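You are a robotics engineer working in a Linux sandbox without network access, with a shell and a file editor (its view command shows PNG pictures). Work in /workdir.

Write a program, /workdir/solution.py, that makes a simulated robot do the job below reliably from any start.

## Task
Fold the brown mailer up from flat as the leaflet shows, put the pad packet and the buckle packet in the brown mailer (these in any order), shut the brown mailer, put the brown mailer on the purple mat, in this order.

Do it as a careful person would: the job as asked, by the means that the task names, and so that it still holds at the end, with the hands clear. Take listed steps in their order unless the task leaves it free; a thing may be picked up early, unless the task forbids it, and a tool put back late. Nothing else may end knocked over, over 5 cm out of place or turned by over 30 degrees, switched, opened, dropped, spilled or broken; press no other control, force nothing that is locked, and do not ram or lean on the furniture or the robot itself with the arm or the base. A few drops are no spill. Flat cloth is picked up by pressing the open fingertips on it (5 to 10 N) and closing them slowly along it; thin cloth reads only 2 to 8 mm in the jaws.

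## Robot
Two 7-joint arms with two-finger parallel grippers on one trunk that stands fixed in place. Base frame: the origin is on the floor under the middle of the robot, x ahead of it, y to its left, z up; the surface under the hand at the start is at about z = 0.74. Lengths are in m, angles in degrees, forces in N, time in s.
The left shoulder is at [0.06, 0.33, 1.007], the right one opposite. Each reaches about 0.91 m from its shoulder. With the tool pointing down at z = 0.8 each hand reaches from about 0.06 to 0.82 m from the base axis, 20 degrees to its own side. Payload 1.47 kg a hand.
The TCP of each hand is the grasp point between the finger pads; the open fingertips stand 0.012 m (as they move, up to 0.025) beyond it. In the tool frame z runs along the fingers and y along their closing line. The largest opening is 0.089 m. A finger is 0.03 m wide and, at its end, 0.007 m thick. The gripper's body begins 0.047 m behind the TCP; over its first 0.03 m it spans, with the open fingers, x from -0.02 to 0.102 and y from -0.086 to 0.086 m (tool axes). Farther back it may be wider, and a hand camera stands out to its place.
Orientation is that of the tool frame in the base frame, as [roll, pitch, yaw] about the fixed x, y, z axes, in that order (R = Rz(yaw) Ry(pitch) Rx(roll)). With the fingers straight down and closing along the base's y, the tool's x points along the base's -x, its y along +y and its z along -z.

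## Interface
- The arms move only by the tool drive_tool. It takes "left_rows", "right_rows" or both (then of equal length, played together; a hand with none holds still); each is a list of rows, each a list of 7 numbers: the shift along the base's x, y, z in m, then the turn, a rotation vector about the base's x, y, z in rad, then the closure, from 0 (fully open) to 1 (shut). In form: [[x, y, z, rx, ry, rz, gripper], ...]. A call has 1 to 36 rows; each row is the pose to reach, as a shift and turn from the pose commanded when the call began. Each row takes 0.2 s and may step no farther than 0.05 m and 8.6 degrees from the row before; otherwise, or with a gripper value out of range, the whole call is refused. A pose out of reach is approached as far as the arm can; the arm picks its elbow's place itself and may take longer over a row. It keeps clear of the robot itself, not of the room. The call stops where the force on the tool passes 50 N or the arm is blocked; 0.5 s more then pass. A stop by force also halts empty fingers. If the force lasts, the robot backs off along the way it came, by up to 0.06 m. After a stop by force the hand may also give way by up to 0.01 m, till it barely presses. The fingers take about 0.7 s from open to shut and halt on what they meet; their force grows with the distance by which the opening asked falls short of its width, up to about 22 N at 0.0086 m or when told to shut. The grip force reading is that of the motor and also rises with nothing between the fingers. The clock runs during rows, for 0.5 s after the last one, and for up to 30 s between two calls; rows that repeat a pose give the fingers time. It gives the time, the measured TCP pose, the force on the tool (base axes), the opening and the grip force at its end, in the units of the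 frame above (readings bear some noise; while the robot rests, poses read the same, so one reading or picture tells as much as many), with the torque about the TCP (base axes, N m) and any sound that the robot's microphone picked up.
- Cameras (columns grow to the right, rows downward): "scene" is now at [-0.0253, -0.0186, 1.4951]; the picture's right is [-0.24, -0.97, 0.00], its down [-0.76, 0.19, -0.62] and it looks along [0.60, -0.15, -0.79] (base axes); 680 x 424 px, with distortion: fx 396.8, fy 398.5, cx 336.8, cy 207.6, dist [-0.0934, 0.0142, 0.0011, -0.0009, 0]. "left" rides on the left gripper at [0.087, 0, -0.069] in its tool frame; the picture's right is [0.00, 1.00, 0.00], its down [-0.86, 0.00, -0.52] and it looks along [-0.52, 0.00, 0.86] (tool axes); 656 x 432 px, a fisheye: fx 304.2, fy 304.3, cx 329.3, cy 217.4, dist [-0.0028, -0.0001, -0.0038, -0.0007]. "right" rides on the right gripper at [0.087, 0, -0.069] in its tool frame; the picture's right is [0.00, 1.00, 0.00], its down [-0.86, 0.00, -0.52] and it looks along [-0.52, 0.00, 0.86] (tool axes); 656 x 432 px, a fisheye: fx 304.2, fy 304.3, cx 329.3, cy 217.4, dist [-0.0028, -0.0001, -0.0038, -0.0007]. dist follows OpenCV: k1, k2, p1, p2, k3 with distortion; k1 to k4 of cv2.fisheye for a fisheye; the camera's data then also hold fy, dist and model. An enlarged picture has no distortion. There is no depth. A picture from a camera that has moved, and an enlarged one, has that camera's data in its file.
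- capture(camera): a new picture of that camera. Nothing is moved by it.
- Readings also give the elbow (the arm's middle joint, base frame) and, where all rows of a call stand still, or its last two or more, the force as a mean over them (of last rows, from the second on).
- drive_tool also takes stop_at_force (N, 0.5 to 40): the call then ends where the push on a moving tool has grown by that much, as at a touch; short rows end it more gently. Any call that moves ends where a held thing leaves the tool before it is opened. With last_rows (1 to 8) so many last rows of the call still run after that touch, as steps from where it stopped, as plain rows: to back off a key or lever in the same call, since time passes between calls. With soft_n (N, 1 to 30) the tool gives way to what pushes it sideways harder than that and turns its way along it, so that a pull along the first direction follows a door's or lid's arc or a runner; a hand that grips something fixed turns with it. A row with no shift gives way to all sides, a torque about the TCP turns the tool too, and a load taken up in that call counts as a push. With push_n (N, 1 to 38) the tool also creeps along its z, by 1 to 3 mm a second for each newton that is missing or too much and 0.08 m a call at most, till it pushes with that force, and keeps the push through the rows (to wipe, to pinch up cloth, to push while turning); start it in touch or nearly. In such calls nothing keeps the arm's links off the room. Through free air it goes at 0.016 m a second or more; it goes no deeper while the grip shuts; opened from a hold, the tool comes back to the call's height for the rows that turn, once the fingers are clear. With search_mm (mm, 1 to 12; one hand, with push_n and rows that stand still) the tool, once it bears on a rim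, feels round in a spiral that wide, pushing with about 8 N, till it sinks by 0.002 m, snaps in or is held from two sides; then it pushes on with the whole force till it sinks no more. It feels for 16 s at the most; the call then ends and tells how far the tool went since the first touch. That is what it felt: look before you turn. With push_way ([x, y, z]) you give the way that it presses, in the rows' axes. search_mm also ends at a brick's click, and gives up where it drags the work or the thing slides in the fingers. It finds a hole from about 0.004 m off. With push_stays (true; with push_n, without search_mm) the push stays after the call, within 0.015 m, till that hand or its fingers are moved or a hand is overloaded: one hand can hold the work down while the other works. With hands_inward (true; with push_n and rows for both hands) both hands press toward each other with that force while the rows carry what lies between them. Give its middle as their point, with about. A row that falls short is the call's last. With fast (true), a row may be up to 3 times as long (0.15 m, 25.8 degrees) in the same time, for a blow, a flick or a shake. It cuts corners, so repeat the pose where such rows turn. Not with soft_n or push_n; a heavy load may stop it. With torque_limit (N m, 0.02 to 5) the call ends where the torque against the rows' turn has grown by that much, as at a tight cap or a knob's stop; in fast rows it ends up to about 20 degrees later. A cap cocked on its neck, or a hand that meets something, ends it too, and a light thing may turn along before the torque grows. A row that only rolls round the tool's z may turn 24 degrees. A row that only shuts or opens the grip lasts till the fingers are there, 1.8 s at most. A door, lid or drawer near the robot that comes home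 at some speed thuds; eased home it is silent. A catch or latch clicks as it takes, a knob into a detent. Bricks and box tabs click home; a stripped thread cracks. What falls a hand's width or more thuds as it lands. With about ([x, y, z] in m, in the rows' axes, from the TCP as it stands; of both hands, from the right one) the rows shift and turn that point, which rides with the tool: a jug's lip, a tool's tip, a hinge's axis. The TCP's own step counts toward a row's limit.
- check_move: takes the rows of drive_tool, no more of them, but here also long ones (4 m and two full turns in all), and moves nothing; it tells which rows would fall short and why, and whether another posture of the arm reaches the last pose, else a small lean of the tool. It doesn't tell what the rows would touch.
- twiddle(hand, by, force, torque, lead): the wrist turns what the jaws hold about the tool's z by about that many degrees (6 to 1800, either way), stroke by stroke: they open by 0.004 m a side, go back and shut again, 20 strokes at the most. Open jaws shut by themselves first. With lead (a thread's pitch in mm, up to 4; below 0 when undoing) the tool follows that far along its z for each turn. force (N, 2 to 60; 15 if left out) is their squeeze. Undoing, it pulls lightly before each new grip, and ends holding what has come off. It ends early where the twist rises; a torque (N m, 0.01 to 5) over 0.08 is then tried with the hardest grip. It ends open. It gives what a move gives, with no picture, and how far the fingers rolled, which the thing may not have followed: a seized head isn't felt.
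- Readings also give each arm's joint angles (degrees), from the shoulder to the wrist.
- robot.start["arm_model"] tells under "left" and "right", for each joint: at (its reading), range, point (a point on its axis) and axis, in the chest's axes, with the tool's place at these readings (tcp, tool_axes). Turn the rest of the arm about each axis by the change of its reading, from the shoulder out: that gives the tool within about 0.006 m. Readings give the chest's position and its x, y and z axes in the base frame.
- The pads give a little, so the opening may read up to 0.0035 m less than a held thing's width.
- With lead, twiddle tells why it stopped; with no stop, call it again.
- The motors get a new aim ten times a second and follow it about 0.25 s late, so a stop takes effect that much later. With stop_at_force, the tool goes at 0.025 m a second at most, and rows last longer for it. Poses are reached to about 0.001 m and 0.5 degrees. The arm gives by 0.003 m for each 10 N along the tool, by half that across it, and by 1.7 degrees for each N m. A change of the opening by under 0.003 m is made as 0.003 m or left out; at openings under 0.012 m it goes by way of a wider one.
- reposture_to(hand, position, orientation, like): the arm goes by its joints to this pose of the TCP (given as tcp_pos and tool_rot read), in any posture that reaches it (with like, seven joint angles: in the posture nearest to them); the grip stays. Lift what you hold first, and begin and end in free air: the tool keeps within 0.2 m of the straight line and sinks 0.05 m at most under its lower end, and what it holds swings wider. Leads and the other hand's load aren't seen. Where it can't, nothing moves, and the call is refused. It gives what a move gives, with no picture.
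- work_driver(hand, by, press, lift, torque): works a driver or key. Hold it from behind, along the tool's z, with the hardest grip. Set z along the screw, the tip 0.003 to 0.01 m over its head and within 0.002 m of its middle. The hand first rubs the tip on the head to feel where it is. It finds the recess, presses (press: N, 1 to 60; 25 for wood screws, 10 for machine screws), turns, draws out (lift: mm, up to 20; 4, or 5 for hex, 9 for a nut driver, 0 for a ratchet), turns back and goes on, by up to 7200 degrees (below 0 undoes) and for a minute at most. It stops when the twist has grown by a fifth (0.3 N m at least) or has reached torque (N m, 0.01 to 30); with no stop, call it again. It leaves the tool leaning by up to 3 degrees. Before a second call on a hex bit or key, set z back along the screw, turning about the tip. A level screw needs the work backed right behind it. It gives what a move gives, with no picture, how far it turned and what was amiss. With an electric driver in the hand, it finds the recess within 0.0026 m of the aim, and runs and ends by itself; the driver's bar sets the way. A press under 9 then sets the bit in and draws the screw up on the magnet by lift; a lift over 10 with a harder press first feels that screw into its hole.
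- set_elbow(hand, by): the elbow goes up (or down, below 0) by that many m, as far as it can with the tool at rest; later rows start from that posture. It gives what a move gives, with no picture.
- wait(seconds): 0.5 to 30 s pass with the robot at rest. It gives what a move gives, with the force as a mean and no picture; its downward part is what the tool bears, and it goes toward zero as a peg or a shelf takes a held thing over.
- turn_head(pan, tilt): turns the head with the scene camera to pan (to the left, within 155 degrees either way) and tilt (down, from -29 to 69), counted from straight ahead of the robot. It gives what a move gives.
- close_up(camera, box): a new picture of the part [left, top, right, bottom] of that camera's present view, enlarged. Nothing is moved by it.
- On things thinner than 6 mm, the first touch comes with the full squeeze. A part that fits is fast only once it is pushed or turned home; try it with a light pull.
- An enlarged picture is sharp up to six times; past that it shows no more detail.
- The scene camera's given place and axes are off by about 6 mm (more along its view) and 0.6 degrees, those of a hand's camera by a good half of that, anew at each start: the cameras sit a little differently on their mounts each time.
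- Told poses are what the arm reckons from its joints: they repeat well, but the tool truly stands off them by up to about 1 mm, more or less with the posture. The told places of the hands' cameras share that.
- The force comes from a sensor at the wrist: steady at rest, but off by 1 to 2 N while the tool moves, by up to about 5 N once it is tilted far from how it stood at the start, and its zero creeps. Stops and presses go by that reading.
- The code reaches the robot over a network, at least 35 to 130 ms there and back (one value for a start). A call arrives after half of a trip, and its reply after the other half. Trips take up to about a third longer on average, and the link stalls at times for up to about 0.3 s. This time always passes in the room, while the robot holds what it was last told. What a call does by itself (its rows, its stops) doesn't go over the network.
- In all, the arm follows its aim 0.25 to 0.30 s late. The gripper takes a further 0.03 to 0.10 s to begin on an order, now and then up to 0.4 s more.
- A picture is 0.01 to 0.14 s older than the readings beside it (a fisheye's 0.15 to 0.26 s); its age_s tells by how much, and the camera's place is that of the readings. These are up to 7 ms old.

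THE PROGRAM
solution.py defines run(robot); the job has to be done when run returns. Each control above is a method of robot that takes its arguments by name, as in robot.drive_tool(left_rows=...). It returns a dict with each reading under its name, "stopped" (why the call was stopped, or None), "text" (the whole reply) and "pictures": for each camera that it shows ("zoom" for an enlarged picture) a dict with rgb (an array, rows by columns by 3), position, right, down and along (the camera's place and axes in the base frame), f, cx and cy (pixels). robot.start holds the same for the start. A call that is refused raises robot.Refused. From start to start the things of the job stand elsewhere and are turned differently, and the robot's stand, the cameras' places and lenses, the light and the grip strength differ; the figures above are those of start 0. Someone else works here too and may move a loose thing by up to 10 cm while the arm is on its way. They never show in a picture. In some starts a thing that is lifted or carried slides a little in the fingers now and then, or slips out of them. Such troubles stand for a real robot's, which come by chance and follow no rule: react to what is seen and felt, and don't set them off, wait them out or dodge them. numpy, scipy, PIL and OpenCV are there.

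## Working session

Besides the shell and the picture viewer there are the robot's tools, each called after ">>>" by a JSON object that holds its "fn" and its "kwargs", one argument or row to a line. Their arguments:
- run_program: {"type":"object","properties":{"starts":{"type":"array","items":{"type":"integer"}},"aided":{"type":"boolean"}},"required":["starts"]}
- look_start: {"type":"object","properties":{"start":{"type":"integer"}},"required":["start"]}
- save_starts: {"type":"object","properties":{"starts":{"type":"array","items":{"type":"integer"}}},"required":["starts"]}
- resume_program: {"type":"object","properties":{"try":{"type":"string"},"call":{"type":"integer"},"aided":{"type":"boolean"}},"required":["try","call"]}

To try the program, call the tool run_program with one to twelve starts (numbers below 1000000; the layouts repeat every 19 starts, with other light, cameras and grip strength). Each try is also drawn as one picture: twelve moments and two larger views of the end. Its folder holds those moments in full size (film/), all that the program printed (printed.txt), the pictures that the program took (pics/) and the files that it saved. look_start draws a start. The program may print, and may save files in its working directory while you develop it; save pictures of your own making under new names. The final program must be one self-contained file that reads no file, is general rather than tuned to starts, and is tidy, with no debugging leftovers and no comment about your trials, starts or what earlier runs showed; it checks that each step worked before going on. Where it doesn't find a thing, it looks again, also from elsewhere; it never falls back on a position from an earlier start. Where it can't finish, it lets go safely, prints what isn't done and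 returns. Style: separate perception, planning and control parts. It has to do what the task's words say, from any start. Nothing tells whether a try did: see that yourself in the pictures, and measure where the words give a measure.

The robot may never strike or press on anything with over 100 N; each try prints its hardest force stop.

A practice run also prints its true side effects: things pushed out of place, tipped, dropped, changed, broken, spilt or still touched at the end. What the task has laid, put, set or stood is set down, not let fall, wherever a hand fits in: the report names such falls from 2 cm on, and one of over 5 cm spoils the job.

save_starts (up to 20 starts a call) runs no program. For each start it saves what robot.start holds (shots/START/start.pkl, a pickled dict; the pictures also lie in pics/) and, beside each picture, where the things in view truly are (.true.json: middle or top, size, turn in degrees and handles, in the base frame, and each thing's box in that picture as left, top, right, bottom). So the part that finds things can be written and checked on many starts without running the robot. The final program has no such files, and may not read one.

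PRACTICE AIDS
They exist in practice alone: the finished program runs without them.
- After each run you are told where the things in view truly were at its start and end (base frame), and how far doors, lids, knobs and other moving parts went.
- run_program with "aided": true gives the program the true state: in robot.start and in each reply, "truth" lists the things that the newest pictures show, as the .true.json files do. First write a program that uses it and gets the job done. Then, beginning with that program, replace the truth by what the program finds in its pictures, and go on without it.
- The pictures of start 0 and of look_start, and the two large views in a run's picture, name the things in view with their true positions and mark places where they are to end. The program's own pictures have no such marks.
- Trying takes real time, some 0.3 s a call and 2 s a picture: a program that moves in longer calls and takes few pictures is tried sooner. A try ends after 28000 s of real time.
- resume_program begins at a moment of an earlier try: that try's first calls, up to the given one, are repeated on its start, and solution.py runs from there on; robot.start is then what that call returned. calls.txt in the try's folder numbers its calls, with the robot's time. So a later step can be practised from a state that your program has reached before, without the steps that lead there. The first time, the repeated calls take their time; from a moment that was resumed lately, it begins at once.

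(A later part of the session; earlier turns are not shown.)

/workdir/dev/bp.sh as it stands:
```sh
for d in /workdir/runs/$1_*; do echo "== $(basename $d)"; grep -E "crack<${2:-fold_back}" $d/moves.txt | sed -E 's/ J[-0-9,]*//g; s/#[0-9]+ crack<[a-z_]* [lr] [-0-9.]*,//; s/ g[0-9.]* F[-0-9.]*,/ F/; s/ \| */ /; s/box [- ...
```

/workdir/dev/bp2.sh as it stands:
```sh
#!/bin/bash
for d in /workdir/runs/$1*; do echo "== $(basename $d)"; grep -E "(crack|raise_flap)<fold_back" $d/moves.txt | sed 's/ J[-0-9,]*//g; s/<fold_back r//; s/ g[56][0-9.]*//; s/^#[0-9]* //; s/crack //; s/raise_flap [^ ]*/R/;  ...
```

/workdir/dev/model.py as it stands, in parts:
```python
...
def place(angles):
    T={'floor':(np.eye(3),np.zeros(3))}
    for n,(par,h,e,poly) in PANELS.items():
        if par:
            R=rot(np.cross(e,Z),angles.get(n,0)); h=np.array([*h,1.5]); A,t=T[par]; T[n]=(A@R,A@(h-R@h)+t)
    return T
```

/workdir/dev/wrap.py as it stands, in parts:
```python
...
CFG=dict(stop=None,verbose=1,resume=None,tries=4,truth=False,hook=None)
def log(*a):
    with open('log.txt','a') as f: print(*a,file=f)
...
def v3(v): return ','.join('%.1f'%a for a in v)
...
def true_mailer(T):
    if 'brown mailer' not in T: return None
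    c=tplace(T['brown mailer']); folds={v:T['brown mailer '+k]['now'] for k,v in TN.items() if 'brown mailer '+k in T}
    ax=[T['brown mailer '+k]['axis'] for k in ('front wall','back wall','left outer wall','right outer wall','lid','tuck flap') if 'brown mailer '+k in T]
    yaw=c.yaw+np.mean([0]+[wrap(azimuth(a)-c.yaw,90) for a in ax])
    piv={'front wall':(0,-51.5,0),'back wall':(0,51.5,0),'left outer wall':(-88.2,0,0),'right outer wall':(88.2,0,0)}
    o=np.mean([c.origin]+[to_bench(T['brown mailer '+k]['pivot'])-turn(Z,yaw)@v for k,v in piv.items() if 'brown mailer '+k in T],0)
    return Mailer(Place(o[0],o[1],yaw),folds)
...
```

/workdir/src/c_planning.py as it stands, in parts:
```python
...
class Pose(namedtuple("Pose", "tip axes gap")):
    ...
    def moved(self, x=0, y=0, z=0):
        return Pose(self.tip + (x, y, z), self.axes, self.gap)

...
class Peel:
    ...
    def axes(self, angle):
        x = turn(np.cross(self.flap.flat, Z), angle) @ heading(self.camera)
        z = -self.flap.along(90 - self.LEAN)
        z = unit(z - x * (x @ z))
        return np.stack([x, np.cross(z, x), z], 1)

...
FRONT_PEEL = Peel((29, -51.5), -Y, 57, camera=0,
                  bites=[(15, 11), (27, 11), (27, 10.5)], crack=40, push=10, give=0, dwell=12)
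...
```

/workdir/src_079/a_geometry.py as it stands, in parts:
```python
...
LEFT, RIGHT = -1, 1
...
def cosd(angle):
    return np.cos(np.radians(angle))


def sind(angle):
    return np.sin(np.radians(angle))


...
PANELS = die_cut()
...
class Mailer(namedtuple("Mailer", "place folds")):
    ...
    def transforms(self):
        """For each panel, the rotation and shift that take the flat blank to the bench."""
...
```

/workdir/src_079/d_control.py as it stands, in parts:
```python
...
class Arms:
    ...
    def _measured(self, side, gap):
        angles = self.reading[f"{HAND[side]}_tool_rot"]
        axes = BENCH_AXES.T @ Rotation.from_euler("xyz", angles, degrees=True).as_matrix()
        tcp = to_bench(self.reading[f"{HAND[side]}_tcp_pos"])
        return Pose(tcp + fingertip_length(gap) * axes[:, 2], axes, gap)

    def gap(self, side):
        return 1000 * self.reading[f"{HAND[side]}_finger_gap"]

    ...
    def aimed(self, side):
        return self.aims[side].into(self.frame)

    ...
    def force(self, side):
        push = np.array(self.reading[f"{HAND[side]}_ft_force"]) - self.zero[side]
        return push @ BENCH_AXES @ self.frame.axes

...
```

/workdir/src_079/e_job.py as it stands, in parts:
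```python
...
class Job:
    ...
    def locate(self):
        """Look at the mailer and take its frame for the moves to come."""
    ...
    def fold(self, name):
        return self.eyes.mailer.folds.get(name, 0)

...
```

```bash
cd /workdir && ./ed <<'EOF'
sub('C','''bites=[(15, 11), (27, 11), (27, 10.5)], crack=40, push=10, give=0, dwell=12)''','''bites=[(12, 14), (21, 14)], crack=40, push=13, give=0, dwell=12)''')
sub('J','''        if self.fold("front") < 10:
            self.locate()
''','''        if self.fold("front") < 10:
            braced = arms.aimed(LEFT).moved(0, -9, -1)  # against the pad's push on the edge
            arms.follow(LEFT, [braced], step=2)
            self.locate()
''')
EOF
cat > dev/hook.py <<'EOF'

def _hook(job,spy):
    A=job.arms
    def ov(tag):
        m=true_mailer(spy.all); ax,sh=(p[list(PANELS).index('front')] for p in m.transforms())
        q=A._measured(RIGHT,A.gap(RIGHT)); y=-q.axes[:,1]*np.sign(q.axes[1,1]); o=[]
        e=(q.tip+y*q.gap/2-sh)@ax; o.append('u%.1f'%(-e[2]))
        a=m.folds['front']; F=-A.force(RIGHT); t=F[1]*sind(a)+F[2]*cosd(a); n=F[1]*cosd(a)-F[2]*sind(a)
        log('OV',tag,*o,'F',v3(A.force(RIGHT)),'t/n %.1f/%.1f'%(t,n),'L',v3(A.force(LEFT)),'fr %.1f y %.1f yaw %.1f'%(a,m.place.y,m.place.yaw))
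    oc,of=A.crack,A.follow
    def crack(side,peel):
        if peel is not FRONT_PEEL: return oc(side,peel)
        def follow(*a,**k): r=of(*a,**k); ov('#%d'%spy.n); return r
        A.follow=follow
        try: oc(side,peel)
        finally: A.follow=of
    A.crack=crack
CFG['hook']=_hook
EOF
./mk "truth=False,tries=3,stop='fold the back wall up'" 080_start160 "front wall"
```

```text
resume at call 88
```

```bash
cd /workdir && diff -r src src_079; tail -c 300 solution.py; ls runs | tail -3
```

```text
diff -r src/c_planning.py src_079/c_planning.py
119,121c119,121
<     Each of the `bites`, a small lift with a given force on the edge that is held for `dwell` rows,
<     leaves the edge a little higher on the pad. A lift to `crack` with the force `push` then breaks
<     the fresh crease, while the pad moves in by `give` to follow a flap that bends.
---
>     Each of the `bites`, a small lift with a given force on the edge, leaves the edge a little
>     higher on the pad. A lift to `crack` with the force `push` then breaks the fresh crease, while
>     the pad moves in by `give` to follow a flap that bends.
126c126
<     def __init__(self, hinge, outward, length, camera, bites, crack, push, give, dwell=6):
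---
>     def __init__(self, hinge, outward, length, camera, bites, crack, push, give):
128c128
<         self.length, self.camera, self.dwell = length, camera, dwell
---
>         self.length, self.camera = length, camera
157c157
<         shares = (0.15, 0.3, 0.45, 0.6, 0.8, *[1] * self.dwell, 0.7, 0.5, 0.3)
---
>         shares = (0.15, 0.3, 0.45, 0.6, 0.8, 1, 1, 1, 1, 1, 1, 0.7, 0.5, 0.3)
276c276
<                   bites=[(12, 14), (21, 14)], crack=40, push=13, give=0, dwell=12)
---
>                   bites=[(12, 11), (21, 10.5)], crack=40, push=10, give=0)
diff -r src/e_job.py src_079/e_job.py
238,239d237
<             braced = arms.aimed(LEFT).moved(0, -9, -1)  # against the pad's push on the edge
<             arms.follow(LEFT, [braced], step=2)
.0, 260.0], [[0.4999999999999998, -0.8660254037844387, 0.0], [-0.8660254037844387, -0.4999999999999998, 0.0], [0.0, 0.0, -1.0]], 0.0), 1: ([255.0, 378.0, 260.0], [[-0.4999999999999998, -0.8660254037844387, 0.0], [-0.8660254037844387, 0.4999999999999998, 0.0], [0.0, 0.0, -1.0]], 0.0)}, 'holds': []})
084_start161
084_start167
084_start169
```

>>> {"fn": "resume_program", "kwargs": {
  "try": "080_start160",
  "call": 88,
  "aided": true
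}}

```text
start 160: the program ran to its end; ended at 258 s after 36 calls; force stops 0; side effects: none; picture: runs/085_start160/film.png
truly, at the start (base frame, m): brown mailer middle [0.43, -0.156, 0.742], turned -60.0 degrees; pad packet middle [0.345, 0.15, 0.748], turned 4.0 degrees; brown mailer inside top [0.434, -0.154, 0.743], turned -60.0 degrees; buckle packet middle [0.55, 0.197, 0.748], turned -36.0 degrees; purple mat top [0.47, -0.45, 0.742], turned -90.0 degrees; brown mailer left inner wall middle [0.34, 0.0, 0.742], turned to 0.0 degrees (shut 90.0, open 0.0); brown mailer left wall top middle [0.355, -0.027, 0.742], turned to 0.0 degrees (shut 90.0, open 0.0); brown mailer left back ear middle [0.444, -0.024, 0.742], turned to 0.0 degrees (shut 90.0, open 0.0); brown mailer left outer wall middle [0.371, -0.055, 0.742], turned to 0.0 degrees (shut 90.0, open 0.0); brown mailer right front ear middle [0.416, -0.288, 0.742], turned to -0.0 degrees (shut 90.0, open 0.0); brown mailer left lid wing middle [0.518, 0.008, 0.742], turned to 0.0 degrees (shut 90.0, open 0.0); brown mailer front wall middle [0.361, -0.196, 0.742], turned to -0.0 degrees (shut 90.0, open 0.0); brown mailer right outer wall middle [0.489, -0.257, 0.742], turned to 1.1 degrees (shut 90.0, open 0.0); brown mailer right wall top middle [0.505, -0.285, 0.743], turned to 0.0 degrees (shut 90.0, open 0.0); brown mailer left front ear middle [0.308, -0.102, 0.742], turned to 0.0 degrees (shut 90.0, open 0.0); brown mailer right inner wall middle [0.52, -0.311, 0.743], turned to 0.0 degrees (shut 90.0, open 0.0)
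truly, at the end (base frame, m): brown mailer middle [0.39, 0.0, 0.742], turned -87.0 degrees; pad packet middle [0.468, 0.286, 0.748], turned 4.0 degrees; brown mailer inside top [0.394, 0.0, 0.743], turned -87.0 degrees; buckle packet middle [0.59, 0.332, 0.748], turned -36.0 degrees; purple mat top [0.47, -0.45, 0.742], turned -90.0 degrees; brown mailer right inner wall middle [0.398, -0.18, 0.742], turned to 0.1 degrees (shut 90.0, open 0.0); brown mailer left inner wall middle [0.381, 0.179, 0.742], turned to -0.0 degrees (shut 90.0, open 0.0); brown mailer right front ear middle [0.33, -0.106, 0.769], turned to -36.2 degrees (shut 90.0, open 0.0); brown mailer right wall top middle [0.396, -0.149, 0.742], turned to 0.2 degrees (shut 90.0, open 0.0); brown mailer left wall top middle [0.383, 0.148, 0.742], turned to 0.0 degrees (shut 90.0, open 0.0); brown mailer left front ear middle [0.321, 0.1, 0.769], turned to -36.2 degrees (shut 90.0, open 0.0); brown mailer right outer wall middle [0.395, -0.117, 0.742], turned to 0.2 degrees (shut 90.0, open 0.0); brown mailer left outer wall middle [0.384, 0.117, 0.742], turned to 0.0 degrees (shut 90.0, open 0.0); brown mailer left back ear middle [0.463, 0.11, 0.742], turned to 0.0 degrees (shut 90.0, open 0.0); brown mailer right back ear middle [0.473, -0.104, 0.742], turned to 0.1 degrees (shut 90.0, open 0.0); brown mailer front wall middle [0.339, -0.003, 0.77], turned to 90.9 degrees (shut 90.0, open 0.0)
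truly, parts that move: brown mailer left inner wall turns from 90 (shut) to 0 (open) degrees: 0 at the start, 0 to 0 on the way, -0 at the end; brown mailer left wall top turns from 90 (shut) to 0 (open) degrees: 0 at the start, 0 to 0 on the way, 0 at the end; brown mailer left back ear turns from 90 (shut) to 0 (open) degrees: 0 at the start, 0 to 0 on the way, 0 at the end; brown mailer left outer wall turns from 90 (shut) to 0 (open) degrees: 0 at the start, 0 to 0 on the way, 0 at the end; brown mailer right front ear turns from 90 (shut) to 0 (open) degrees: -0 at the start, -68.8 to -0 on the way, -36.2 at the end; brown mailer left lid wing turns from 90 (shut) to 0 (open) degrees: 0 at the start, 0 to 0.1 on the way, 0.1 at the end; brown mailer front wall turns from 90 (shut) to 0 (open) degrees: -0 at the start, -0 to 158.1 on the way, 90.9 at the end; brown mailer right outer wall turns from 90 (shut) to 0 (open) degrees: 1.1 at the start, -0 to 1.1 on the way, 0.2 at the end
```

```bash
cd /workdir && cat runs/085*/log.txt; sed 's/ g[0-9.]* / /; s/ J[-0-9,]* / /' runs/085*/moves.txt | head -8
```

```text
#1 t=0 real=1 fold the front wall up
  #3 track 0.001 err -1.0,-0.5,-0.2
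  #10 track 0.001 err -1.0,-0.3,-0.2
OV #12 u-8.8 F 0.2,-0.5,0.5 t/n -0.5/0.5 L -2.3,2.9,25.6 fr 0.0 y 387.2 yaw 1.1
OV #13 u-0.4 F 0.5,-16.1,8.0 t/n -8.0/16.1 L -1.8,3.7,25.0 fr -0.0 y 387.8 yaw 1.1
OV #14 u0.3 F -0.4,-12.5,6.9 t/n -6.7/12.6 L -1.0,4.7,25.0 fr 0.8 y 388.6 yaw 1.8
OV #15 u2.5 F 1.0,-11.9,7.7 t/n -7.1/12.3 L -0.5,5.8,24.5 fr 2.9 y 389.6 yaw 2.2
OV #16 u2.2 F -1.6,-11.4,-0.7 t/n 2.5/11.1 L -0.2,5.9,24.3 fr 9.4 y 389.6 yaw 2.2
OV #17 u2.3 F -0.9,-13.1,-1.4 t/n 5.0/12.2 L 1.3,6.0,23.9 fr 16.3 y 390.2 yaw 2.2
OV #18 u2.2 F -0.5,-13.3,0.5 t/n 5.1/12.3 L 1.0,6.6,23.7 fr 24.5 y 390.2 yaw 2.4
OV #19 u2.6 F 0.8,-15.4,4.7 t/n 4.6/15.5 L 1.2,6.7,23.5 fr 33.4 y 390.4 yaw 2.4
OV #20 u8.0 F -0.1,-0.2,-0.2 t/n 0.2/0.1 L 1.2,6.4,24.0 fr 14.2 y 390.4 yaw 2.4
  #24 track 0.002 err -1.2,-0.4,-0.2
  #36 read 90 {'fron': 91, 'LFE': -36, 'RFE': -36}
  #36 track 0.005 err -1.1,-1.0,-0.1
  #36 read 92 {'fron': 91, 'LFE': -36, 'RFE': -36}
#36 t=258 real=140 END
#2 repose<hold_down l -58.0,14.1,133.3 F0.2,-0.3,-0.3 |  box -1.0,387.2,1.1 pad -286.0,468.0,94.0 z8 t0 buc -332.0,590.0,54.0 z8 t0 pur 450.0,470.0,0.0 z2 tNone
#4 hold_down<fold_front l 12.2,24.1,83.0 F0.4,-0.3,-0.3 | 
#5 press<hold_down l 12.3,24.7,14.3 F-1.5,-1.7,9.2 | 
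#6 press<hold_down l 12.1,24.6,14.2 F-0.4,-0.5,19.1 | 
#7 press<hold_down l 12.2,24.6,14.2 F-1.5,-1.1,23.7 | 
#8 press<hold_down l 12.1,24.6,14.3 F0.4,-0.7,23.2 | 
#9 fold_front l 10.0,19.7,14.1 F-1.3,3.3,24.8 | 
#11 repose<fold_front r 118.5,-83.6,103.4 F-0.1,-0.8,0.1 | 
```

```bash
cd /workdir && ./mk "truth=False,tries=4,stop='fold the back wall up'"
```

```text
(no output)
```

>>> {"fn": "run_program", "kwargs": {
  "starts": [141,122,103,161,169,167,157,158,154,171],
  "aided": true
}}

```text
start 141: the program ran to its end; ended at 262 s after 123 calls; force stops 1, the hardest at 50 N; side effects: none; picture: runs/086_start141/film.png
truly, at the start (base frame, m): brown mailer middle [0.43, -0.156, 0.742], turned -60.0 degrees; pad packet middle [0.345, 0.15, 0.748], turned 4.0 degrees; brown mailer inside top [0.434, -0.154, 0.743], turned -60.0 degrees; buckle packet middle [0.55, 0.197, 0.748], turned -36.0 degrees; purple mat top [0.47, -0.45, 0.742], turned -90.0 degrees; brown mailer right front ear middle [0.416, -0.288, 0.742], turned to -0.0 degrees (shut 90.0, open 0.0); brown mailer right wall top middle [0.505, -0.285, 0.743], turned to 0.0 degrees (shut 90.0, open 0.0); brown mailer right outer wall middle [0.489, -0.257, 0.742], turned to 1.1 degrees (shut 90.0, open 0.0); brown mailer right inner wall middle [0.52, -0.311, 0.743], turned to 0.0 degrees (shut 90.0, open 0.0); brown mailer left lid wing middle [0.518, 0.008, 0.742], turned to 0.0 degrees (shut 90.0, open 0.0); brown mailer left back ear middle [0.444, -0.023, 0.742], turned to 0.0 degrees (shut 90.0, open 0.0); brown mailer front wall middle [0.361, -0.196, 0.742], turned to -0.0 degrees (shut 90.0, open 0.0); brown mailer left inner wall middle [0.34, 0.0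, 0.742], turned to 0.0 degrees (shut 90.0, open 0.0); brown mailer right back ear middle [0.552, -0.209, 0.742], turned to -0.0 degrees (shut 90.0, open 0.0); brown mailer left wall top middle [0.355, -0.027, 0.742], turned to 0.0 degrees (shut 90.0, open 0.0); brown mailer left outer wall middle [0.371, -0.055, 0.742], turned to 0.0 degrees (shut 90.0, open 0.0)
truly, at the end (base frame, m): brown mailer middle [0.389, 0.001, 0.742], turned -88.0 degrees; pad packet middle [0.447, 0.3, 0.748], turned 4.0 degrees; brown mailer inside top [0.393, 0.001, 0.743], turned -88.0 degrees; buckle packet middle [0.583, 0.315, 0.748], turned -37.0 degrees; purple mat top [0.47, -0.45, 0.742], turned -90.0 degrees; brown mailer right inner wall middle [0.396, -0.179, 0.742], turned to 0.1 degrees (shut 90.0, open 0.0); brown mailer left inner wall middle [0.381, 0.18, 0.742], turned to -0.0 degrees (shut 90.0, open 0.0); brown mailer right front ear middle [0.33, -0.106, 0.769], turned to -30.3 degrees (shut 90.0, open 0.0); brown mailer right wall top middle [0.395, -0.148, 0.742], turned to 0.2 degrees (shut 90.0, open 0.0); brown mailer left front ear middle [0.321, 0.102, 0.769], turned to -30.3 degrees (shut 90.0, open 0.0); brown mailer left wall top middle [0.382, 0.149, 0.742], turned to 0.0 degrees (shut 90.0, open 0.0); brown mailer right outer wall middle [0.394, -0.116, 0.742], turned to 0.1 degrees (shut 90.0, open 0.0); brown mailer left outer wall middle [0.384, 0.118, 0.742], turned to 0.0 degrees (shut 90.0, open 0.0); brown mailer left back ear middle [0.463, 0.111, 0.742], turned to 0.0 degrees (shut 90.0, open 0.0); brown mailer right back ear middle [0.472, -0.103, 0.742], turned to 0.1 degrees (shut 90.0, open 0.0); brown mailer front wall middle [0.337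, -0.002, 0.77], turned to 89.6 degrees (shut 90.0, open 0.0)
truly, parts that move: brown mailer right front ear turns from 90 (shut) to 0 (open) degrees: -0 at the start, -61.7 to -0 on the way, -30.3 at the end; brown mailer right wall top turns from 90 (shut) to 0 (open) degrees: 0 at the start, 0 to 0.3 on the way, 0.2 at the end; brown mailer right outer wall turns from 90 (shut) to 0 (open) degrees: 1.1 at the start, -0 to 1.1 on the way, 0.1 at the end; brown mailer right inner wall turns from 90 (shut) to 0 (open) degrees: 0 at the start, 0 to 0.2 on the way, 0.1 at the end; brown mailer left lid wing turns from 90 (shut) to 0 (open) degrees: 0 at the start, 0 to 0 on the way, 0 at the end; brown mailer left back ear turns from 90 (shut) to 0 (open) degrees: 0 at the start, 0 to 0 on the way, 0 at the end; brown mailer front wall turns from 90 (shut) to 0 (open) degrees: -0 at the start, -0 to 156 on the way, 89.6 at the end; brown mailer left inner wall turns from 90 (shut) to 0 (open) degrees: 0 at the start, 0 to 0 on the way, -0 at the end

start 122: the program ran to its end; ended at 255 s after 123 calls; force stops 1, the hardest at 50 N; side effects: none; picture: runs/086_start122/film.png
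truly, at the start (base frame, m): brown mailer middle [0.43, -0.156, 0.742], turned -60.0 degrees; pad packet middle [0.345, 0.15, 0.748], turned 4.0 degrees; brown mailer inside top [0.434, -0.154, 0.743], turned -60.0 degrees; buckle packet middle [0.55, 0.197, 0.748], turned -36.0 degrees; purple mat top [0.47, -0.45, 0.742], turned -90.0 degrees; brown mailer right front ear middle [0.416, -0.288, 0.742], turned to -0.0 degrees (shut 90.0, open 0.0); brown mailer front wall middle [0.361, -0.196, 0.742], turned to -0.0 degrees (shut 90.0, open 0.0); brown mailer left inner wall middle [0.34, 0.0, 0.742], turned to 0.0 degrees (shut 90.0, open 0.0); brown mailer right outer wall middle [0.489, -0.257, 0.742], turned to 1.1 degrees (shut 90.0, open 0.0); brown mailer left wall top middle [0.355, -0.027, 0.742], turned to 0.0 degrees (shut 90.0, open 0.0); brown mailer right wall top middle [0.505, -0.285, 0.743], turned to 0.0 degrees (shut 90.0, open 0.0); brown mailer left back ear middle [0.444, -0.024, 0.742], turned to 0.0 degrees (shut 90.0, open 0.0); brown mailer right inner wall middle [0.52, -0.311, 0.743], turned to 0.0 degrees (shut 90.0, open 0.0); brown mailer left outer wall middle [0.371, -0.055, 0.742], turned to 0.0 degrees (shut 90.0, open 0.0); brown mailer left lid wing middle [0.518, 0.008, 0.742], turned to 0.0 degrees (shut 90.0, open 0.0); brown mailer left front ear middle [0.308, -0.102, 0.742], turned to 0.0 degrees (shut 90.0, open 0.0)
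truly, at the end (base frame, m): brown mailer middle [0.392, 0.001, 0.742], turned -89.0 degrees; pad packet middle [0.447, 0.3, 0.748], turned 4.0 degrees; brown mailer inside top [0.396, 0.001, 0.743], turned -89.0 degrees; buckle packet middle [0.582, 0.33, 0.748], turned -36.0 degrees; purple mat top [0.47, -0.45, 0.742], turned -90.0 degrees; brown mailer right inner wall middle [0.396, -0.179, 0.743], turned to 0.7 degrees (shut 90.0, open 0.0); brown mailer left inner wall middle [0.388, 0.181, 0.742], turned to -0.0 degrees (shut 90.0, open 0.0); brown mailer right front ear middle [0.332, -0.106, 0.768], turned to -25.6 degrees (shut 90.0, open 0.0); brown mailer right wall top middle [0.396, -0.148, 0.742], turned to 0.9 degrees (shut 90.0, open 0.0); brown mailer left front ear middle [0.328, 0.104, 0.768], turned to -25.6 degrees (shut 90.0, open 0.0); brown mailer left wall top middle [0.389, 0.15, 0.742], turned to 0.0 degrees (shut 90.0, open 0.0); brown mailer right outer wall middle [0.395, -0.116, 0.742], turned to 0.2 degrees (shut 90.0, open 0.0); brown mailer left outer wall middle [0.389, 0.118, 0.742], turned to 0.1 degrees (shut 90.0, open 0.0); brown mailer right back ear middle [0.473, -0.105, 0.742], turned to 0.2 degrees (shut 90.0, open 0.0); brown mailer left back ear middle [0.468, 0.11, 0.742], turned to 0.1 degrees (shut 90.0, open 0.0); brown mailer front wall middle [0.34, 0.0, 0.77], turned to 88.2 degrees (shut 90.0, open 0.0)
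truly, parts that move: brown mailer right front ear turns from 90 (shut) to 0 (open) degrees: -0 at the start, -51.2 to 0.4 on the way, -25.6 at the end; brown mailer front wall turns from 90 (shut) to 0 (open) degrees: -0 at the start, -0.1 to 152.7 on the way, 88.2 at the end; brown mailer left inner wall turns from 90 (shut) to 0 (open) degrees: 0 at the start, 0 to 0 on the way, -0 at the end; brown mailer right outer wall turns from 90 (shut) to 0 (open) degrees: 1.1 at the start, 0 to 1.1 on the way, 0.2 at the end; brown mailer left wall top turns from 90 (shut) to 0 (open) degrees: 0 at the start, 0 to 0 on the way, 0 at the end; brown mailer right wall top turns from 90 (shut) to 0 (open) degrees: 0 at the start, 0 to 1 on the way, 0.9 at the end; brown mailer left back ear turns from 90 (shut) to 0 (open) degrees: 0 at the start, 0 to 1 on the way, 0.1 at the end; brown mailer right inner wall turns from 90 (shut) to 0 (open) degrees: 0 at the start, 0 to 0.7 on the way, 0.7 at the end

start 103: the program ran to its end; ended at 292 s after 140 calls; force stops 2, the hardest at 50 N; side effects: none; picture: runs/086_start103/film.png
truly, at the start (base frame, m): brown mailer middle [0.43, -0.156, 0.742], turned -60.0 degrees; pad packet middle [0.345, 0.15, 0.748], turned 4.0 degrees; brown mailer inside top [0.434, -0.154, 0.743], turned -60.0 degrees; buckle packet middle [0.55, 0.197, 0.748], turned -36.0 degrees; purple mat top [0.47, -0.45, 0.742], turned -90.0 degrees; brown mailer left lid wing middle [0.518, 0.008, 0.742], turned to 0.0 degrees (shut 90.0, open 0.0); brown mailer left back ear middle [0.444, -0.024, 0.742], turned to 0.0 degrees (shut 90.0, open 0.0); brown mailer left inner wall middle [0.34, 0.0, 0.742], turned to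 0.0 degrees (shut 90.0, open 0.0); brown mailer left wall top middle [0.355, -0.027, 0.742], turned to 0.0 degrees (shut 90.0, open 0.0); brown mailer left outer wall middle [0.371, -0.055, 0.742], turned to 0.0 degrees (shut 90.0, open 0.0); brown mailer right front ear middle [0.416, -0.288, 0.742], turned to -0.0 degrees (shut 90.0, open 0.0); brown mailer front wall middle [0.361, -0.196, 0.742], turned to -0.0 degrees (shut 90.0, open 0.0); brown mailer right outer wall middle [0.489, -0.257, 0.742], turned to 1.1 degrees (shut 90.0, open 0.0); brown mailer lid middle [0.567, -0.076, 0.742], turned to -0.0 degrees (shut 90.0, open 0.0); brown mailer right wall top middle [0.505, -0.285, 0.743], turned to 0.0 degrees (shut 90.0, open 0.0); brown mailer back wall middle [0.499, -0.116, 0.742], turned to -0.0 degrees (shut 90.0, open 0.0)
truly, at the end (base frame, m): brown mailer middle [0.395, 0.0, 0.742], turned -87.0 degrees; pad packet middle [0.448, 0.302, 0.748], turned 4.0 degrees; brown mailer inside top [0.399, 0.0, 0.743], turned -87.0 degrees; buckle packet middle [0.584, 0.332, 0.748], turned -37.0 degrees; purple mat top [0.47, -0.45, 0.742], turned -90.0 degrees; brown mailer right inner wall middle [0.404, -0.179, 0.743], turned to 0.9 degrees (shut 90.0, open 0.0); brown mailer left inner wall middle [0.385, 0.18, 0.742], turned to -0.0 degrees (shut 90.0, open 0.0); brown mailer right front ear middle [0.337, -0.107, 0.769], turned to -31.7 degrees (shut 90.0, open 0.0); brown mailer right wall top middle [0.402, -0.148, 0.742], turned to 0.8 degrees (shut 90.0, open 0.0); brown mailer left wall top middle [0.387, 0.149, 0.742], turned to 0.0 degrees (shut 90.0, open 0.0); brown mailer left front ear middle [0.326, 0.101, 0.769], turned to -31.7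 degrees (shut 90.0, open 0.0); brown mailer right outer wall middle [0.401, -0.117, 0.742], turned to 0.2 degrees (shut 90.0, open 0.0); brown mailer left outer wall middle [0.389, 0.117, 0.742], turned to 0.0 degrees (shut 90.0, open 0.0); brown mailer left back ear middle [0.468, 0.112, 0.742], turned to 0.1 degrees (shut 90.0, open 0.0); brown mailer right back ear middle [0.479, -0.103, 0.742], turned to 0.3 degrees (shut 90.0, open 0.0); brown mailer front wall middle [0.343, -0.002, 0.77], turned to 89.8 degrees (shut 90.0, open 0.0)
truly, parts that move: brown mailer left lid wing turns from 90 (shut) to 0 (open) degrees: 0 at the start, 0 to 0.1 on the way, 0.1 at the end; brown mailer left back ear turns from 90 (shut) to 0 (open) degrees: 0 at the start, 0 to 0.8 on the way, 0.1 at the end; brown mailer left inner wall turns from 90 (shut) to 0 (open) degrees: 0 at the start, -0.1 to 0 on the way, -0 at the end; brown mailer left wall top turns from 90 (shut) to 0 (open) degrees: 0 at the start, 0 to 0.1 on the way, 0 at the end; brown mailer left outer wall turns from 90 (shut) to 0 (open) degrees: 0 at the start, 0 to 0.2 on the way, 0 at the end; brown mailer right front ear turns from 90 (shut) to 0 (open) degrees: -0 at the start, -62.7 to 0.2 on the way, -31.7 at the end; brown mailer front wall turns from 90 (shut) to 0 (open) degrees: -0 at the start, -0 to 156.2 on the way, 89.8 at the end; brown mailer right outer wall turns from 90 (shut) to 0 (open) degrees: 1.1 at the start, 0 to 1.1 on the way, 0.2 at the end

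start 161: the program ran to its end; ended at 200 s after 87 calls; force stops 0; side effects: none; picture: runs/086_start161/film.png
truly, at the start (base frame, m): brown mailer middle [0.458, -0.076, 0.741], turned -19.0 degrees; pad packet middle [0.355, 0.307, 0.748], turned 22.0 degrees; brown mailer inside top [0.46, -0.072, 0.743], turned -19.0 degrees; buckle packet middle [0.64, 0.28, 0.748], turned 134.0 degrees; purple mat top [0.47, -0.35, 0.742], turned -90.0 degrees; brown mailer front wall middle [0.432, -0.151, 0.741], turned to 0.0 degrees (shut 90.0, open 0.0); brown mailer right front ear middle [0.534, -0.186, 0.741], turned to -0.0 degrees (shut 90.0, open 0.0); brown mailer left front ear middle [0.331, -0.115, 0.741], turned to -0.0 degrees (shut 90.0, open 0.0); brown mailer right outer wall middle [0.569, -0.115, 0.741], turned to -0.0 degrees (shut 90.0, open 0.0); brown mailer left outer wall middle [0.348, -0.038, 0.741], turned to -0.0 degrees (shut 90.0, open 0.0); brown mailer right wall top middle [0.599, -0.125, 0.741], turned to -0.0 degrees (shut 90.0, open 0.0); brown mailer back wall middle [0.485, 0.0, 0.741], turned to -0.0 degrees (shut 90.0, open 0.0); brown mailer left wall top middle [0.318, -0.027, 0.741], turned to -0.0 degrees (shut 90.0, open 0.0); brown mailer left lid wing middle [0.418, 0.106, 0.741], turned to 0.0 degrees (shut 90.0, open 0.0); brown mailer right inner wall middle [0.628, -0.135, 0.741], turned to -0.0 degrees (shut 90.0, open 0.0); brown mailer right back ear middle [0.586, -0.037, 0.741], turned to 0.0 degrees (shut 90.0, open 0.0)
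truly, at the end (base frame, m): brown mailer middle [0.392, 0.0, 0.742], turned -86.0 degrees; pad packet middle [0.355, 0.307, 0.748], turned 22.0 degrees; brown mailer inside top [0.396, 0.0, 0.743], turned -86.0 degrees; buckle packet middle [0.64, 0.28, 0.748], turned 134.0 degrees; purple mat top [0.47, -0.35, 0.742], turned -90.0 degrees; brown mailer right inner wall middle [0.403, -0.179, 0.742], turned to -0.0 degrees (shut 90.0, open 0.0); brown mailer left inner wall middle [0.381, 0.18, 0.742], turned to -0.0 degrees (shut 90.0, open 0.0); brown mailer right front ear middle [0.335, -0.108, 0.769], turned to -32.3 degrees (shut 90.0, open 0.0); brown mailer right wall top middle [0.401, -0.148, 0.742], turned to -0.0 degrees (shut 90.0, open 0.0); brown mailer left wall top middle [0.383, 0.149, 0.742], turned to -0.0 degrees (shut 90.0, open 0.0); brown mailer left front ear middle [0.322, 0.1, 0.769], turned to -32.3 degrees (shut 90.0, open 0.0); brown mailer right outer wall middle [0.399, -0.117, 0.742], turned to 0.2 degrees (shut 90.0, open 0.0); brown mailer left outer wall middle [0.385, 0.117, 0.742], turned to 0.1 degrees (shut 90.0, open 0.0); brown mailer left back ear middle [0.464, 0.112, 0.742], turned to 0.4 degrees (shut 90.0, open 0.0); brown mailer right back ear middle [0.477, -0.102, 0.742], turned to 0.3 degrees (shut 90.0, open 0.0); brown mailer front wall middle [0.341, -0.003, 0.77], turned to 90.1 degrees (shut 90.0, open 0.0)
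truly, parts that move: brown mailer front wall turns from 90 (shut) to 0 (open) degrees: 0 at the start, 0 to 156.5 on the way, 90.1 at the end; brown mailer right front ear turns from 90 (shut) to 0 (open) degrees: -0 at the start, -63.6 to 0.2 on the way, -32.3 at the end; brown mailer left front ear turns from 90 (shut) to 0 (open) degrees: -0 at the start, -63.6 to 0.3 on the way, -32.3 at the end; brown mailer right outer wall turns from 90 (shut) to 0 (open) degrees: -0 at the start, -0 to 0.2 on the way, 0.2 at the end; brown mailer left outer wall turns from 90 (shut) to 0 (open) degrees: -0 at the start, -0 to 0.6 on the way, 0.1 at the end; brown mailer right wall top turns from 90 (shut) to 0 (open) degrees: -0 at the start, -0 to -0 on the way, -0 at the end; brown mailer back wall turns from 90 (shut) to 0 (open) degrees: -0 at the start, -0 to 0.3 on the way, 0.1 at the end; brown mailer left wall top turns from 90 (shut) to 0 (open) degrees: -0 at the start, -0 to -0 on the way, -0 at the end

start 169: the program ran to its end; ended at 207 s after 96 calls; force stops 1, the hardest at 50 N; side effects: none; picture: runs/086_start169/film.png
truly, at the start (base frame, m): brown mailer middle [0.422, 0.023, 0.741], turned -113.0 degrees; pad packet middle [0.326, 0.305, 0.748], turned 27.0 degrees; brown mailer inside top [0.426, 0.021, 0.743], turned -113.0 degrees; buckle packet middle [0.641, 0.149, 0.748], turned -164.0 degrees; purple mat top [0.47, -0.4, 0.742], turned -90.0 degrees; brown mailer right inner wall middle [0.352, -0.143, 0.741], turned to -0.0 degrees (shut 90.0, open 0.0); brown mailer right back ear middle [0.453, -0.106, 0.741], turned to 0.0 degrees (shut 90.0, open 0.0); brown mailer right wall top middle [0.364,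 -0.114, 0.741], turned to -0.0 degrees (shut 90.0, open 0.0); brown mailer right outer wall middle [0.376, -0.085, 0.741], turned to -0.0 degrees (shut 90.0, open 0.0); brown mailer right lid wing middle [0.53, -0.129, 0.741], turned to 0.0 degrees (shut 90.0, open 0.0); brown mailer left front ear middle [0.391, 0.152, 0.741], turned to -0.0 degrees (shut 90.0, open 0.0); brown mailer left wall top middle [0.48, 0.16, 0.741], turned to -0.0 degrees (shut 90.0, open 0.0); brown mailer left outer wall middle [0.467, 0.131, 0.741], turned to -0.0 degrees (shut 90.0, open 0.0); brown mailer left inner wall middle [0.492, 0.189, 0.741], turned to -0.0 degrees (shut 90.0, open 0.0); brown mailer right front ear middle [0.308, -0.045, 0.741], turned to -0.0 degrees (shut 90.0, open 0.0); brown mailer back wall middle [0.496, -0.008, 0.741], turned to -0.0 degrees (shut 90.0, open 0.0)
truly, at the end (base frame, m): brown mailer middle [0.43, 0.009, 0.742], turned -90.0 degrees; pad packet middle [0.326, 0.305, 0.748], turned 27.0 degrees; brown mailer inside top [0.434, 0.009, 0.743], turned -90.0 degrees; buckle packet middle [0.626, 0.256, 0.748], turned -165.0 degrees; purple mat top [0.47, -0.4, 0.742], turned -90.0 degrees; brown mailer right inner wall middle [0.428, -0.171, 0.742], turned to 0.6 degrees (shut 90.0, open 0.0); brown mailer left inner wall middle [0.431, 0.189, 0.742], turned to -0.0 degrees (shut 90.0, open 0.0); brown mailer right front ear middle [0.368, -0.096, 0.768], turned to -21.8 degrees (shut 90.0, open 0.0); brown mailer left front ear middle [0.37, 0.115, 0.768], turned to -21.8 degrees (shut 90.0, open 0.0); brown mailer right wall top middle [0.429, -0.14, 0.742], turned to 0.8 degrees (shut 90.0, open 0.0); brown mailer left wall top middle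 [0.431, 0.158, 0.742], turned to -0.1 degrees (shut 90.0, open 0.0); brown mailer right outer wall middle [0.429, -0.108, 0.742], turned to 0.1 degrees (shut 90.0, open 0.0); brown mailer left outer wall middle [0.431, 0.126, 0.742], turned to 0.1 degrees (shut 90.0, open 0.0); brown mailer right back ear middle [0.508, -0.099, 0.742], turned to 0.1 degrees (shut 90.0, open 0.0); brown mailer left back ear middle [0.509, 0.116, 0.742], turned to 0.0 degrees (shut 90.0, open 0.0); brown mailer front wall middle [0.377, 0.009, 0.77], turned to 87.5 degrees (shut 90.0, open 0.0)
truly, parts that move: brown mailer right inner wall turns from 90 (shut) to 0 (open) degrees: -0 at the start, -0 to 0.6 on the way, 0.6 at the end; brown mailer right back ear turns from 90 (shut) to 0 (open) degrees: 0 at the start, 0 to 0.6 on the way, 0.1 at the end; brown mailer right wall top turns from 90 (shut) to 0 (open) degrees: -0 at the start, -0 to 0.8 on the way, 0.8 at the end; brown mailer right outer wall turns from 90 (shut) to 0 (open) degrees: -0 at the start, -0 to 0.6 on the way, 0.1 at the end; brown mailer right lid wing turns from 90 (shut) to 0 (open) degrees: 0 at the start, 0 to 1.3 on the way, 1.3 at the end; brown mailer left front ear turns from 90 (shut) to 0 (open) degrees: -0 at the start, -45.3 to 1 on the way, -21.8 at the end; brown mailer left wall top turns from 90 (shut) to 0 (open) degrees: -0 at the start, -0.1 to -0 on the way, -0.1 at the end; brown mailer left outer wall turns from 90 (shut) to 0 (open) degrees: -0 at the start, -0 to 0.2 on the way, 0.1 at the end

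start 167: the program ran to its end; ended at 266 s after 123 calls; force stops 0; side effects: none; picture: runs/086_start167/film.png
truly, at the start (base frame, m): brown mailer middle [0.533, -0.028, 0.741], turned -179.0 degrees; pad packet middle [0.62, 0.221, 0.748], turned -102.0 degrees; brown mailer inside top [0.533, -0.032, 0.743], turned -179.0 degrees; buckle packet middle [0.448, 0.176, 0.748], turned -33.0 degrees; purple mat top [0.52, -0.4, 0.742], turned -90.0 degrees; brown mailer front wall middle [0.531, 0.052, 0.741], turned to 0.0 degrees (shut 90.0, open 0.0); brown mailer right lid wing middle [0.439, -0.189, 0.741], turned to 0.0 degrees (shut 90.0, open 0.0); brown mailer left front ear middle [0.638, 0.053, 0.741], turned to -0.0 degrees (shut 90.0, open 0.0); brown mailer right back ear middle [0.427, -0.109, 0.741], turned to 0.0 degrees (shut 90.0, open 0.0); brown mailer lid middle [0.537, -0.186, 0.741], turned to -0.0 degrees (shut 90.0, open 0.0); brown mailer back wall middle [0.535, -0.108, 0.741], turned to -0.0 degrees (shut 90.0, open 0.0); brown mailer right front ear middle [0.423, 0.048, 0.741], turned to -0.0 degrees (shut 90.0, open 0.0); brown mailer right outer wall middle [0.416, -0.031, 0.741], turned to -0.0 degrees (shut 90.0, open 0.0); brown mailer right wall top middle [0.384, -0.032, 0.741], turned to -0.0 degrees (shut 90.0, open 0.0); brown mailer tuck flap middle [0.539, -0.261, 0.741], turned to -0.0 degrees (shut 90.0, open 0.0); brown mailer right inner wall middle [0.353, -0.033, 0.741], turned to -0.0 degrees (shut 90.0, open 0.0)
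truly, at the end (base frame, m): brown mailer middle [0.444, 0.001, 0.742], turned -91.0 degrees; pad packet middle [0.615, 0.261, 0.748], turned -102.0 degrees; brown mailer inside top [0.448, 0.001, 0.743], turned -91.0 degrees; buckle packet middle [0.449, 0.293, 0.748], turned -34.0 degrees; purple mat top [0.52, -0.4, 0.742], turned -90.0 degrees; brown mailer right inner wall middle [0.443, -0.179, 0.742], turned to -0.0 degrees (shut 90.0, open 0.0); brown mailer left inner wall middle [0.446, 0.18, 0.742], turned to -0.0 degrees (shut 90.0, open 0.0); brown mailer right front ear middle [0.38, -0.103, 0.769], turned to -32.4 degrees (shut 90.0, open 0.0); brown mailer right wall top middle [0.443, -0.148, 0.742], turned to 0.0 degrees (shut 90.0, open 0.0); brown mailer left front ear middle [0.382, 0.105, 0.769], turned to -32.4 degrees (shut 90.0, open 0.0); brown mailer left wall top middle [0.446, 0.149, 0.742], turned to -0.0 degrees (shut 90.0, open 0.0); brown mailer right outer wall middle [0.443, -0.116, 0.742], turned to 0.2 degrees (shut 90.0, open 0.0); brown mailer left outer wall middle [0.446, 0.118, 0.742], turned to 0.1 degrees (shut 90.0, open 0.0); brown mailer right back ear middle [0.522, -0.108, 0.742], turned to 0.1 degrees (shut 90.0, open 0.0); brown mailer left back ear middle [0.524, 0.107, 0.742], turned to 0.0 degrees (shut 90.0, open 0.0); brown mailer front wall middle [0.393, 0.001, 0.77], turned to 90.0 degrees (shut 90.0, open 0.0)
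truly, parts that move: brown mailer front wall turns from 90 (shut) to 0 (open) degrees: 0 at the start, 0 to 156.9 on the way, 90 at the end; brown mailer right lid wing turns from 90 (shut) to 0 (open) degrees: 0 at the start, 0 to 0 on the way, 0 at the end; brown mailer left front ear turns from 90 (shut) to 0 (open) degrees: -0 at the start, -64.8 to 0.1 on the way, -32.4 at the end; brown mailer right back ear turns from 90 (shut) to 0 (open) degrees: 0 at the start, 0 to 0.1 on the way, 0.1 at the end; brown mailer lid turns from 90 (shut) to 0 (open) degrees: -0 at the start, -0 to -0 on the way, -0 at the end; brown mailer back wall turns from 90 (shut) to 0 (open) degrees: -0 at the start, -0 to 0.1 on the way, 0 at the end; brown mailer right front ear turns from 90 (shut) to 0 (open) degrees: -0 at the start, -64.8 to -0 on the way, -32.4 at the end; brown mailer right outer wall turns from 90 (shut) to 0 (open) degrees: -0 at the start, -0 to 0.2 on the way, 0.2 at the end

start 157: the program ran to its end; ended at 227 s after 110 calls; force stops 0; side effects: none; picture: runs/086_start157/film.png
truly, at the start (base frame, m): brown mailer middle [0.467, -0.047, 0.741], turned -136.0 degrees; pad packet middle [0.531, 0.221, 0.748], turned -171.0 degrees; brown mailer inside top [0.47, -0.05, 0.743], turned -136.0 degrees; buckle packet middle [0.381, 0.162, 0.748], turned -89.0 degrees; purple mat top [0.52, -0.4, 0.742], turned -90.0 degrees; brown mailer left front ear middle [0.49, 0.084, 0.741], turned to -0.0 degrees (shut 90.0, open 0.0); brown mailer front wall middle [0.412, 0.011, 0.741], turned to 0.0 degrees (shut 90.0, open 0.0); brown mailer right back ear middle [0.444, -0.178, 0.741], turned to 0.0 degrees (shut 90.0,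 open 0.0); brown mailer left outer wall middle [0.552, 0.034, 0.741], turned to -0.0 degrees (shut 90.0, open 0.0); brown mailer right lid wing middle [0.507, -0.229, 0.741], turned to 0.0 degrees (shut 90.0, open 0.0); brown mailer left wall top middle [0.575, 0.056, 0.741], turned to -0.0 degrees (shut 90.0, open 0.0); brown mailer left inner wall middle [0.597, 0.078, 0.741], turned to -0.0 degrees (shut 90.0, open 0.0); brown mailer right outer wall middle [0.383, -0.128, 0.741], turned to -0.0 degrees (shut 90.0, open 0.0); brown mailer right wall top middle [0.36, -0.15, 0.741], turned to -0.0 degrees (shut 90.0, open 0.0); brown mailer right inner wall middle [0.337, -0.171, 0.741], turned to -0.0 degrees (shut 90.0, open 0.0); brown mailer back wall middle [0.523, -0.104, 0.741], turned to -0.0 degrees (shut 90.0, open 0.0)
truly, at the end (base frame, m): brown mailer middle [0.463, 0.003, 0.742], turned -90.0 degrees; pad packet middle [0.54, 0.288, 0.748], turned -171.0 degrees; brown mailer inside top [0.467, 0.003, 0.743], turned -90.0 degrees; buckle packet middle [0.45, 0.364, 0.748], turned -89.0 degrees; purple mat top [0.52, -0.4, 0.742], turned -90.0 degrees; brown mailer right inner wall middle [0.464, -0.177, 0.742], turned to -0.0 degrees (shut 90.0, open 0.0); brown mailer left inner wall middle [0.462, 0.183, 0.742], turned to -0.0 degrees (shut 90.0, open 0.0); brown mailer right front ear middle [0.401, -0.103, 0.768], turned to -26.6 degrees (shut 90.0, open 0.0); brown mailer left front ear middle [0.4, 0.107, 0.768], turned to -26.6 degrees (shut 90.0, open 0.0); brown mailer right wall top middle [0.464, -0.146, 0.742], turned to 0.0 degrees (shut 90.0, open 0.0); brown mailer left wall top middle [0.462, 0.152, 0.742], turned to -0.0 degrees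 (shut 90.0, open 0.0); brown mailer right outer wall middle [0.464, -0.114, 0.742], turned to 0.1 degrees (shut 90.0, open 0.0); brown mailer left outer wall middle [0.462, 0.12, 0.742], turned to 0.0 degrees (shut 90.0, open 0.0); brown mailer right back ear middle [0.542, -0.104, 0.742], turned to 0.1 degrees (shut 90.0, open 0.0); brown mailer left back ear middle [0.541, 0.111, 0.742], turned to 0.0 degrees (shut 90.0, open 0.0); brown mailer front wall middle [0.411, 0.002, 0.77], turned to 88.4 degrees (shut 90.0, open 0.0)
truly, parts that move: brown mailer left front ear turns from 90 (shut) to 0 (open) degrees: -0 at the start, -53.1 to -0 on the way, -26.6 at the end; brown mailer front wall turns from 90 (shut) to 0 (open) degrees: 0 at the start, 0 to 153.3 on the way, 88.4 at the end; brown mailer right back ear turns from 90 (shut) to 0 (open) degrees: 0 at the start, 0 to 0.1 on the way, 0.1 at the end; brown mailer left outer wall turns from 90 (shut) to 0 (open) degrees: -0 at the start, -0 to -0 on the way, 0 at the end; brown mailer right lid wing turns from 90 (shut) to 0 (open) degrees: 0 at the start, 0 to 0 on the way, 0 at the end; brown mailer left wall top turns from 90 (shut) to 0 (open) degrees: -0 at the start, -0 to -0 on the way, -0 at the end; brown mailer left inner wall turns from 90 (shut) to 0 (open) degrees: -0 at the start, -0 to -0 on the way, -0 at the end; brown mailer right outer wall turns from 90 (shut) to 0 (open) degrees: -0 at the start, -0 to 0.1 on the way, 0.1 at the end

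start 158: the program ran to its end; ended at 203 s after 95 calls; force stops 0; side effects: none; picture: runs/086_start158/film.png
truly, at the start (base frame, m): brown mailer middle [0.514, 0.032, 0.741], turned -69.0 degrees; pad packet middle [0.437, 0.315, 0.748], turned -147.0 degrees; brown mailer inside top [0.518, 0.033, 0.743], turned -69.0 degrees; buckle packet middle [0.588, 0.302, 0.748], turned -27.0 degrees; purple mat top [0.57, -0.35, 0.742], turned -90.0 degrees; brown mailer left inner wall middle [0.45, 0.2, 0.741], turned to -0.0 degrees (shut 90.0, open 0.0); brown mailer right front ear middle [0.479, -0.096, 0.741], turned to -0.0 degrees (shut 90.0, open 0.0); brown mailer left wall top middle [0.461, 0.171, 0.741], turned to -0.0 degrees (shut 90.0, open 0.0); brown mailer front wall middle [0.44, 0.004, 0.741], turned to 0.0 degrees (shut 90.0, open 0.0); brown mailer left outer wall middle [0.473, 0.141, 0.741], turned to -0.0 degrees (shut 90.0, open 0.0); brown mailer left back ear middle [0.549, 0.16, 0.741], turned to 0.0 degrees (shut 90.0, open 0.0); brown mailer right outer wall middle [0.556, -0.077, 0.741], turned to -0.0 degrees (shut 90.0, open 0.0); brown mailer right wall top middle [0.567, -0.107, 0.741], turned to -0.0 degrees (shut 90.0, open 0.0); brown mailer left front ear middle [0.403, 0.104, 0.741], turned to -0.0 degrees (shut 90.0, open 0.0); brown mailer right inner wall middle [0.578, -0.136, 0.741], turned to -0.0 degrees (shut 90.0, open 0.0); brown mailer left lid wing middle [0.628, 0.18, 0.741], turned to 0.0 degrees (shut 90.0, open 0.0)
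truly, at the end (base frame, m): brown mailer middle [0.434, 0.001, 0.741], turned -88.0 degrees; pad packet middle [0.437, 0.315, 0.748], turned -147.0 degrees; brown mailer inside top [0.438, 0.001, 0.743], turned -88.0 degrees; buckle packet middle [0.589, 0.325, 0.748], turned -28.0 degrees; purple mat top [0.57, -0.35, 0.742], turned -90.0 degrees; brown mailer right inner wall middle [0.441, -0.179, 0.742], turned to -0.0 degrees (shut 90.0, open 0.0); brown mailer left inner wall middle [0.427, 0.181, 0.742], turned to 0.0 degrees (shut 90.0, open 0.0); brown mailer right front ear middle [0.375, -0.105, 0.769], turned to -31.5 degrees (shut 90.0, open 0.0); brown mailer right wall top middle [0.44, -0.148, 0.742], turned to -0.0 degrees (shut 90.0, open 0.0); brown mailer left front ear middle [0.367, 0.102, 0.769], turned to -31.5 degrees (shut 90.0, open 0.0); brown mailer left wall top middle [0.428, 0.15, 0.742], turned to 0.0 degrees (shut 90.0, open 0.0); brown mailer right outer wall middle [0.439, -0.116, 0.742], turned to 0.1 degrees (shut 90.0, open 0.0); brown mailer left outer wall middle [0.43, 0.118, 0.742], turned to 0.0 degrees (shut 90.0, open 0.0); brown mailer left back ear middle [0.508, 0.111, 0.742], turned to 0.0 degrees (shut 90.0, open 0.0); brown mailer right back ear middle [0.517, -0.103, 0.742], turned to 0.1 degrees (shut 90.0, open 0.0); brown mailer front wall middle [0.383, -0.001, 0.77], turned to 89.9 degrees (shut 90.0, open 0.0)
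truly, parts that move: brown mailer left inner wall turns from 90 (shut) to 0 (open) degrees: -0 at the start, -0 to -0 on the way, 0 at the end; brown mailer right front ear turns from 90 (shut) to 0 (open) degrees: -0 at the start, -60.4 to 0.1 on the way, -31.5 at the end; brown mailer left wall top turns from 90 (shut) to 0 (open) degrees: -0 at the start, -0 to -0 on the way, 0 at the end; brown mailer front wall turns from 90 (shut) to 0 (open) degrees: 0 at the start, -0.1 to 155.5 on the way, 89.9 at the end; brown mailer left outer wall turns from 90 (shut) to 0 (open) degrees: -0 at the start, -0 to -0 on the way, 0 at the end; brown mailer left back ear turns from 90 (shut) to 0 (open) degrees: 0 at the start, 0 to 0 on the way, 0 at the end; brown mailer right outer wall turns from 90 (shut) to 0 (open) degrees: -0 at the start, -0 to 0.1 on the way, 0.1 at the end; brown mailer right wall top turns from 90 (shut) to 0 (open) degrees: -0 at the start, -0 to -0 on the way, -0 at the end

start 154: the program ran to its end; ended at 211 s after 97 calls; force stops 0; side effects: none; picture: runs/086_start154/film.png
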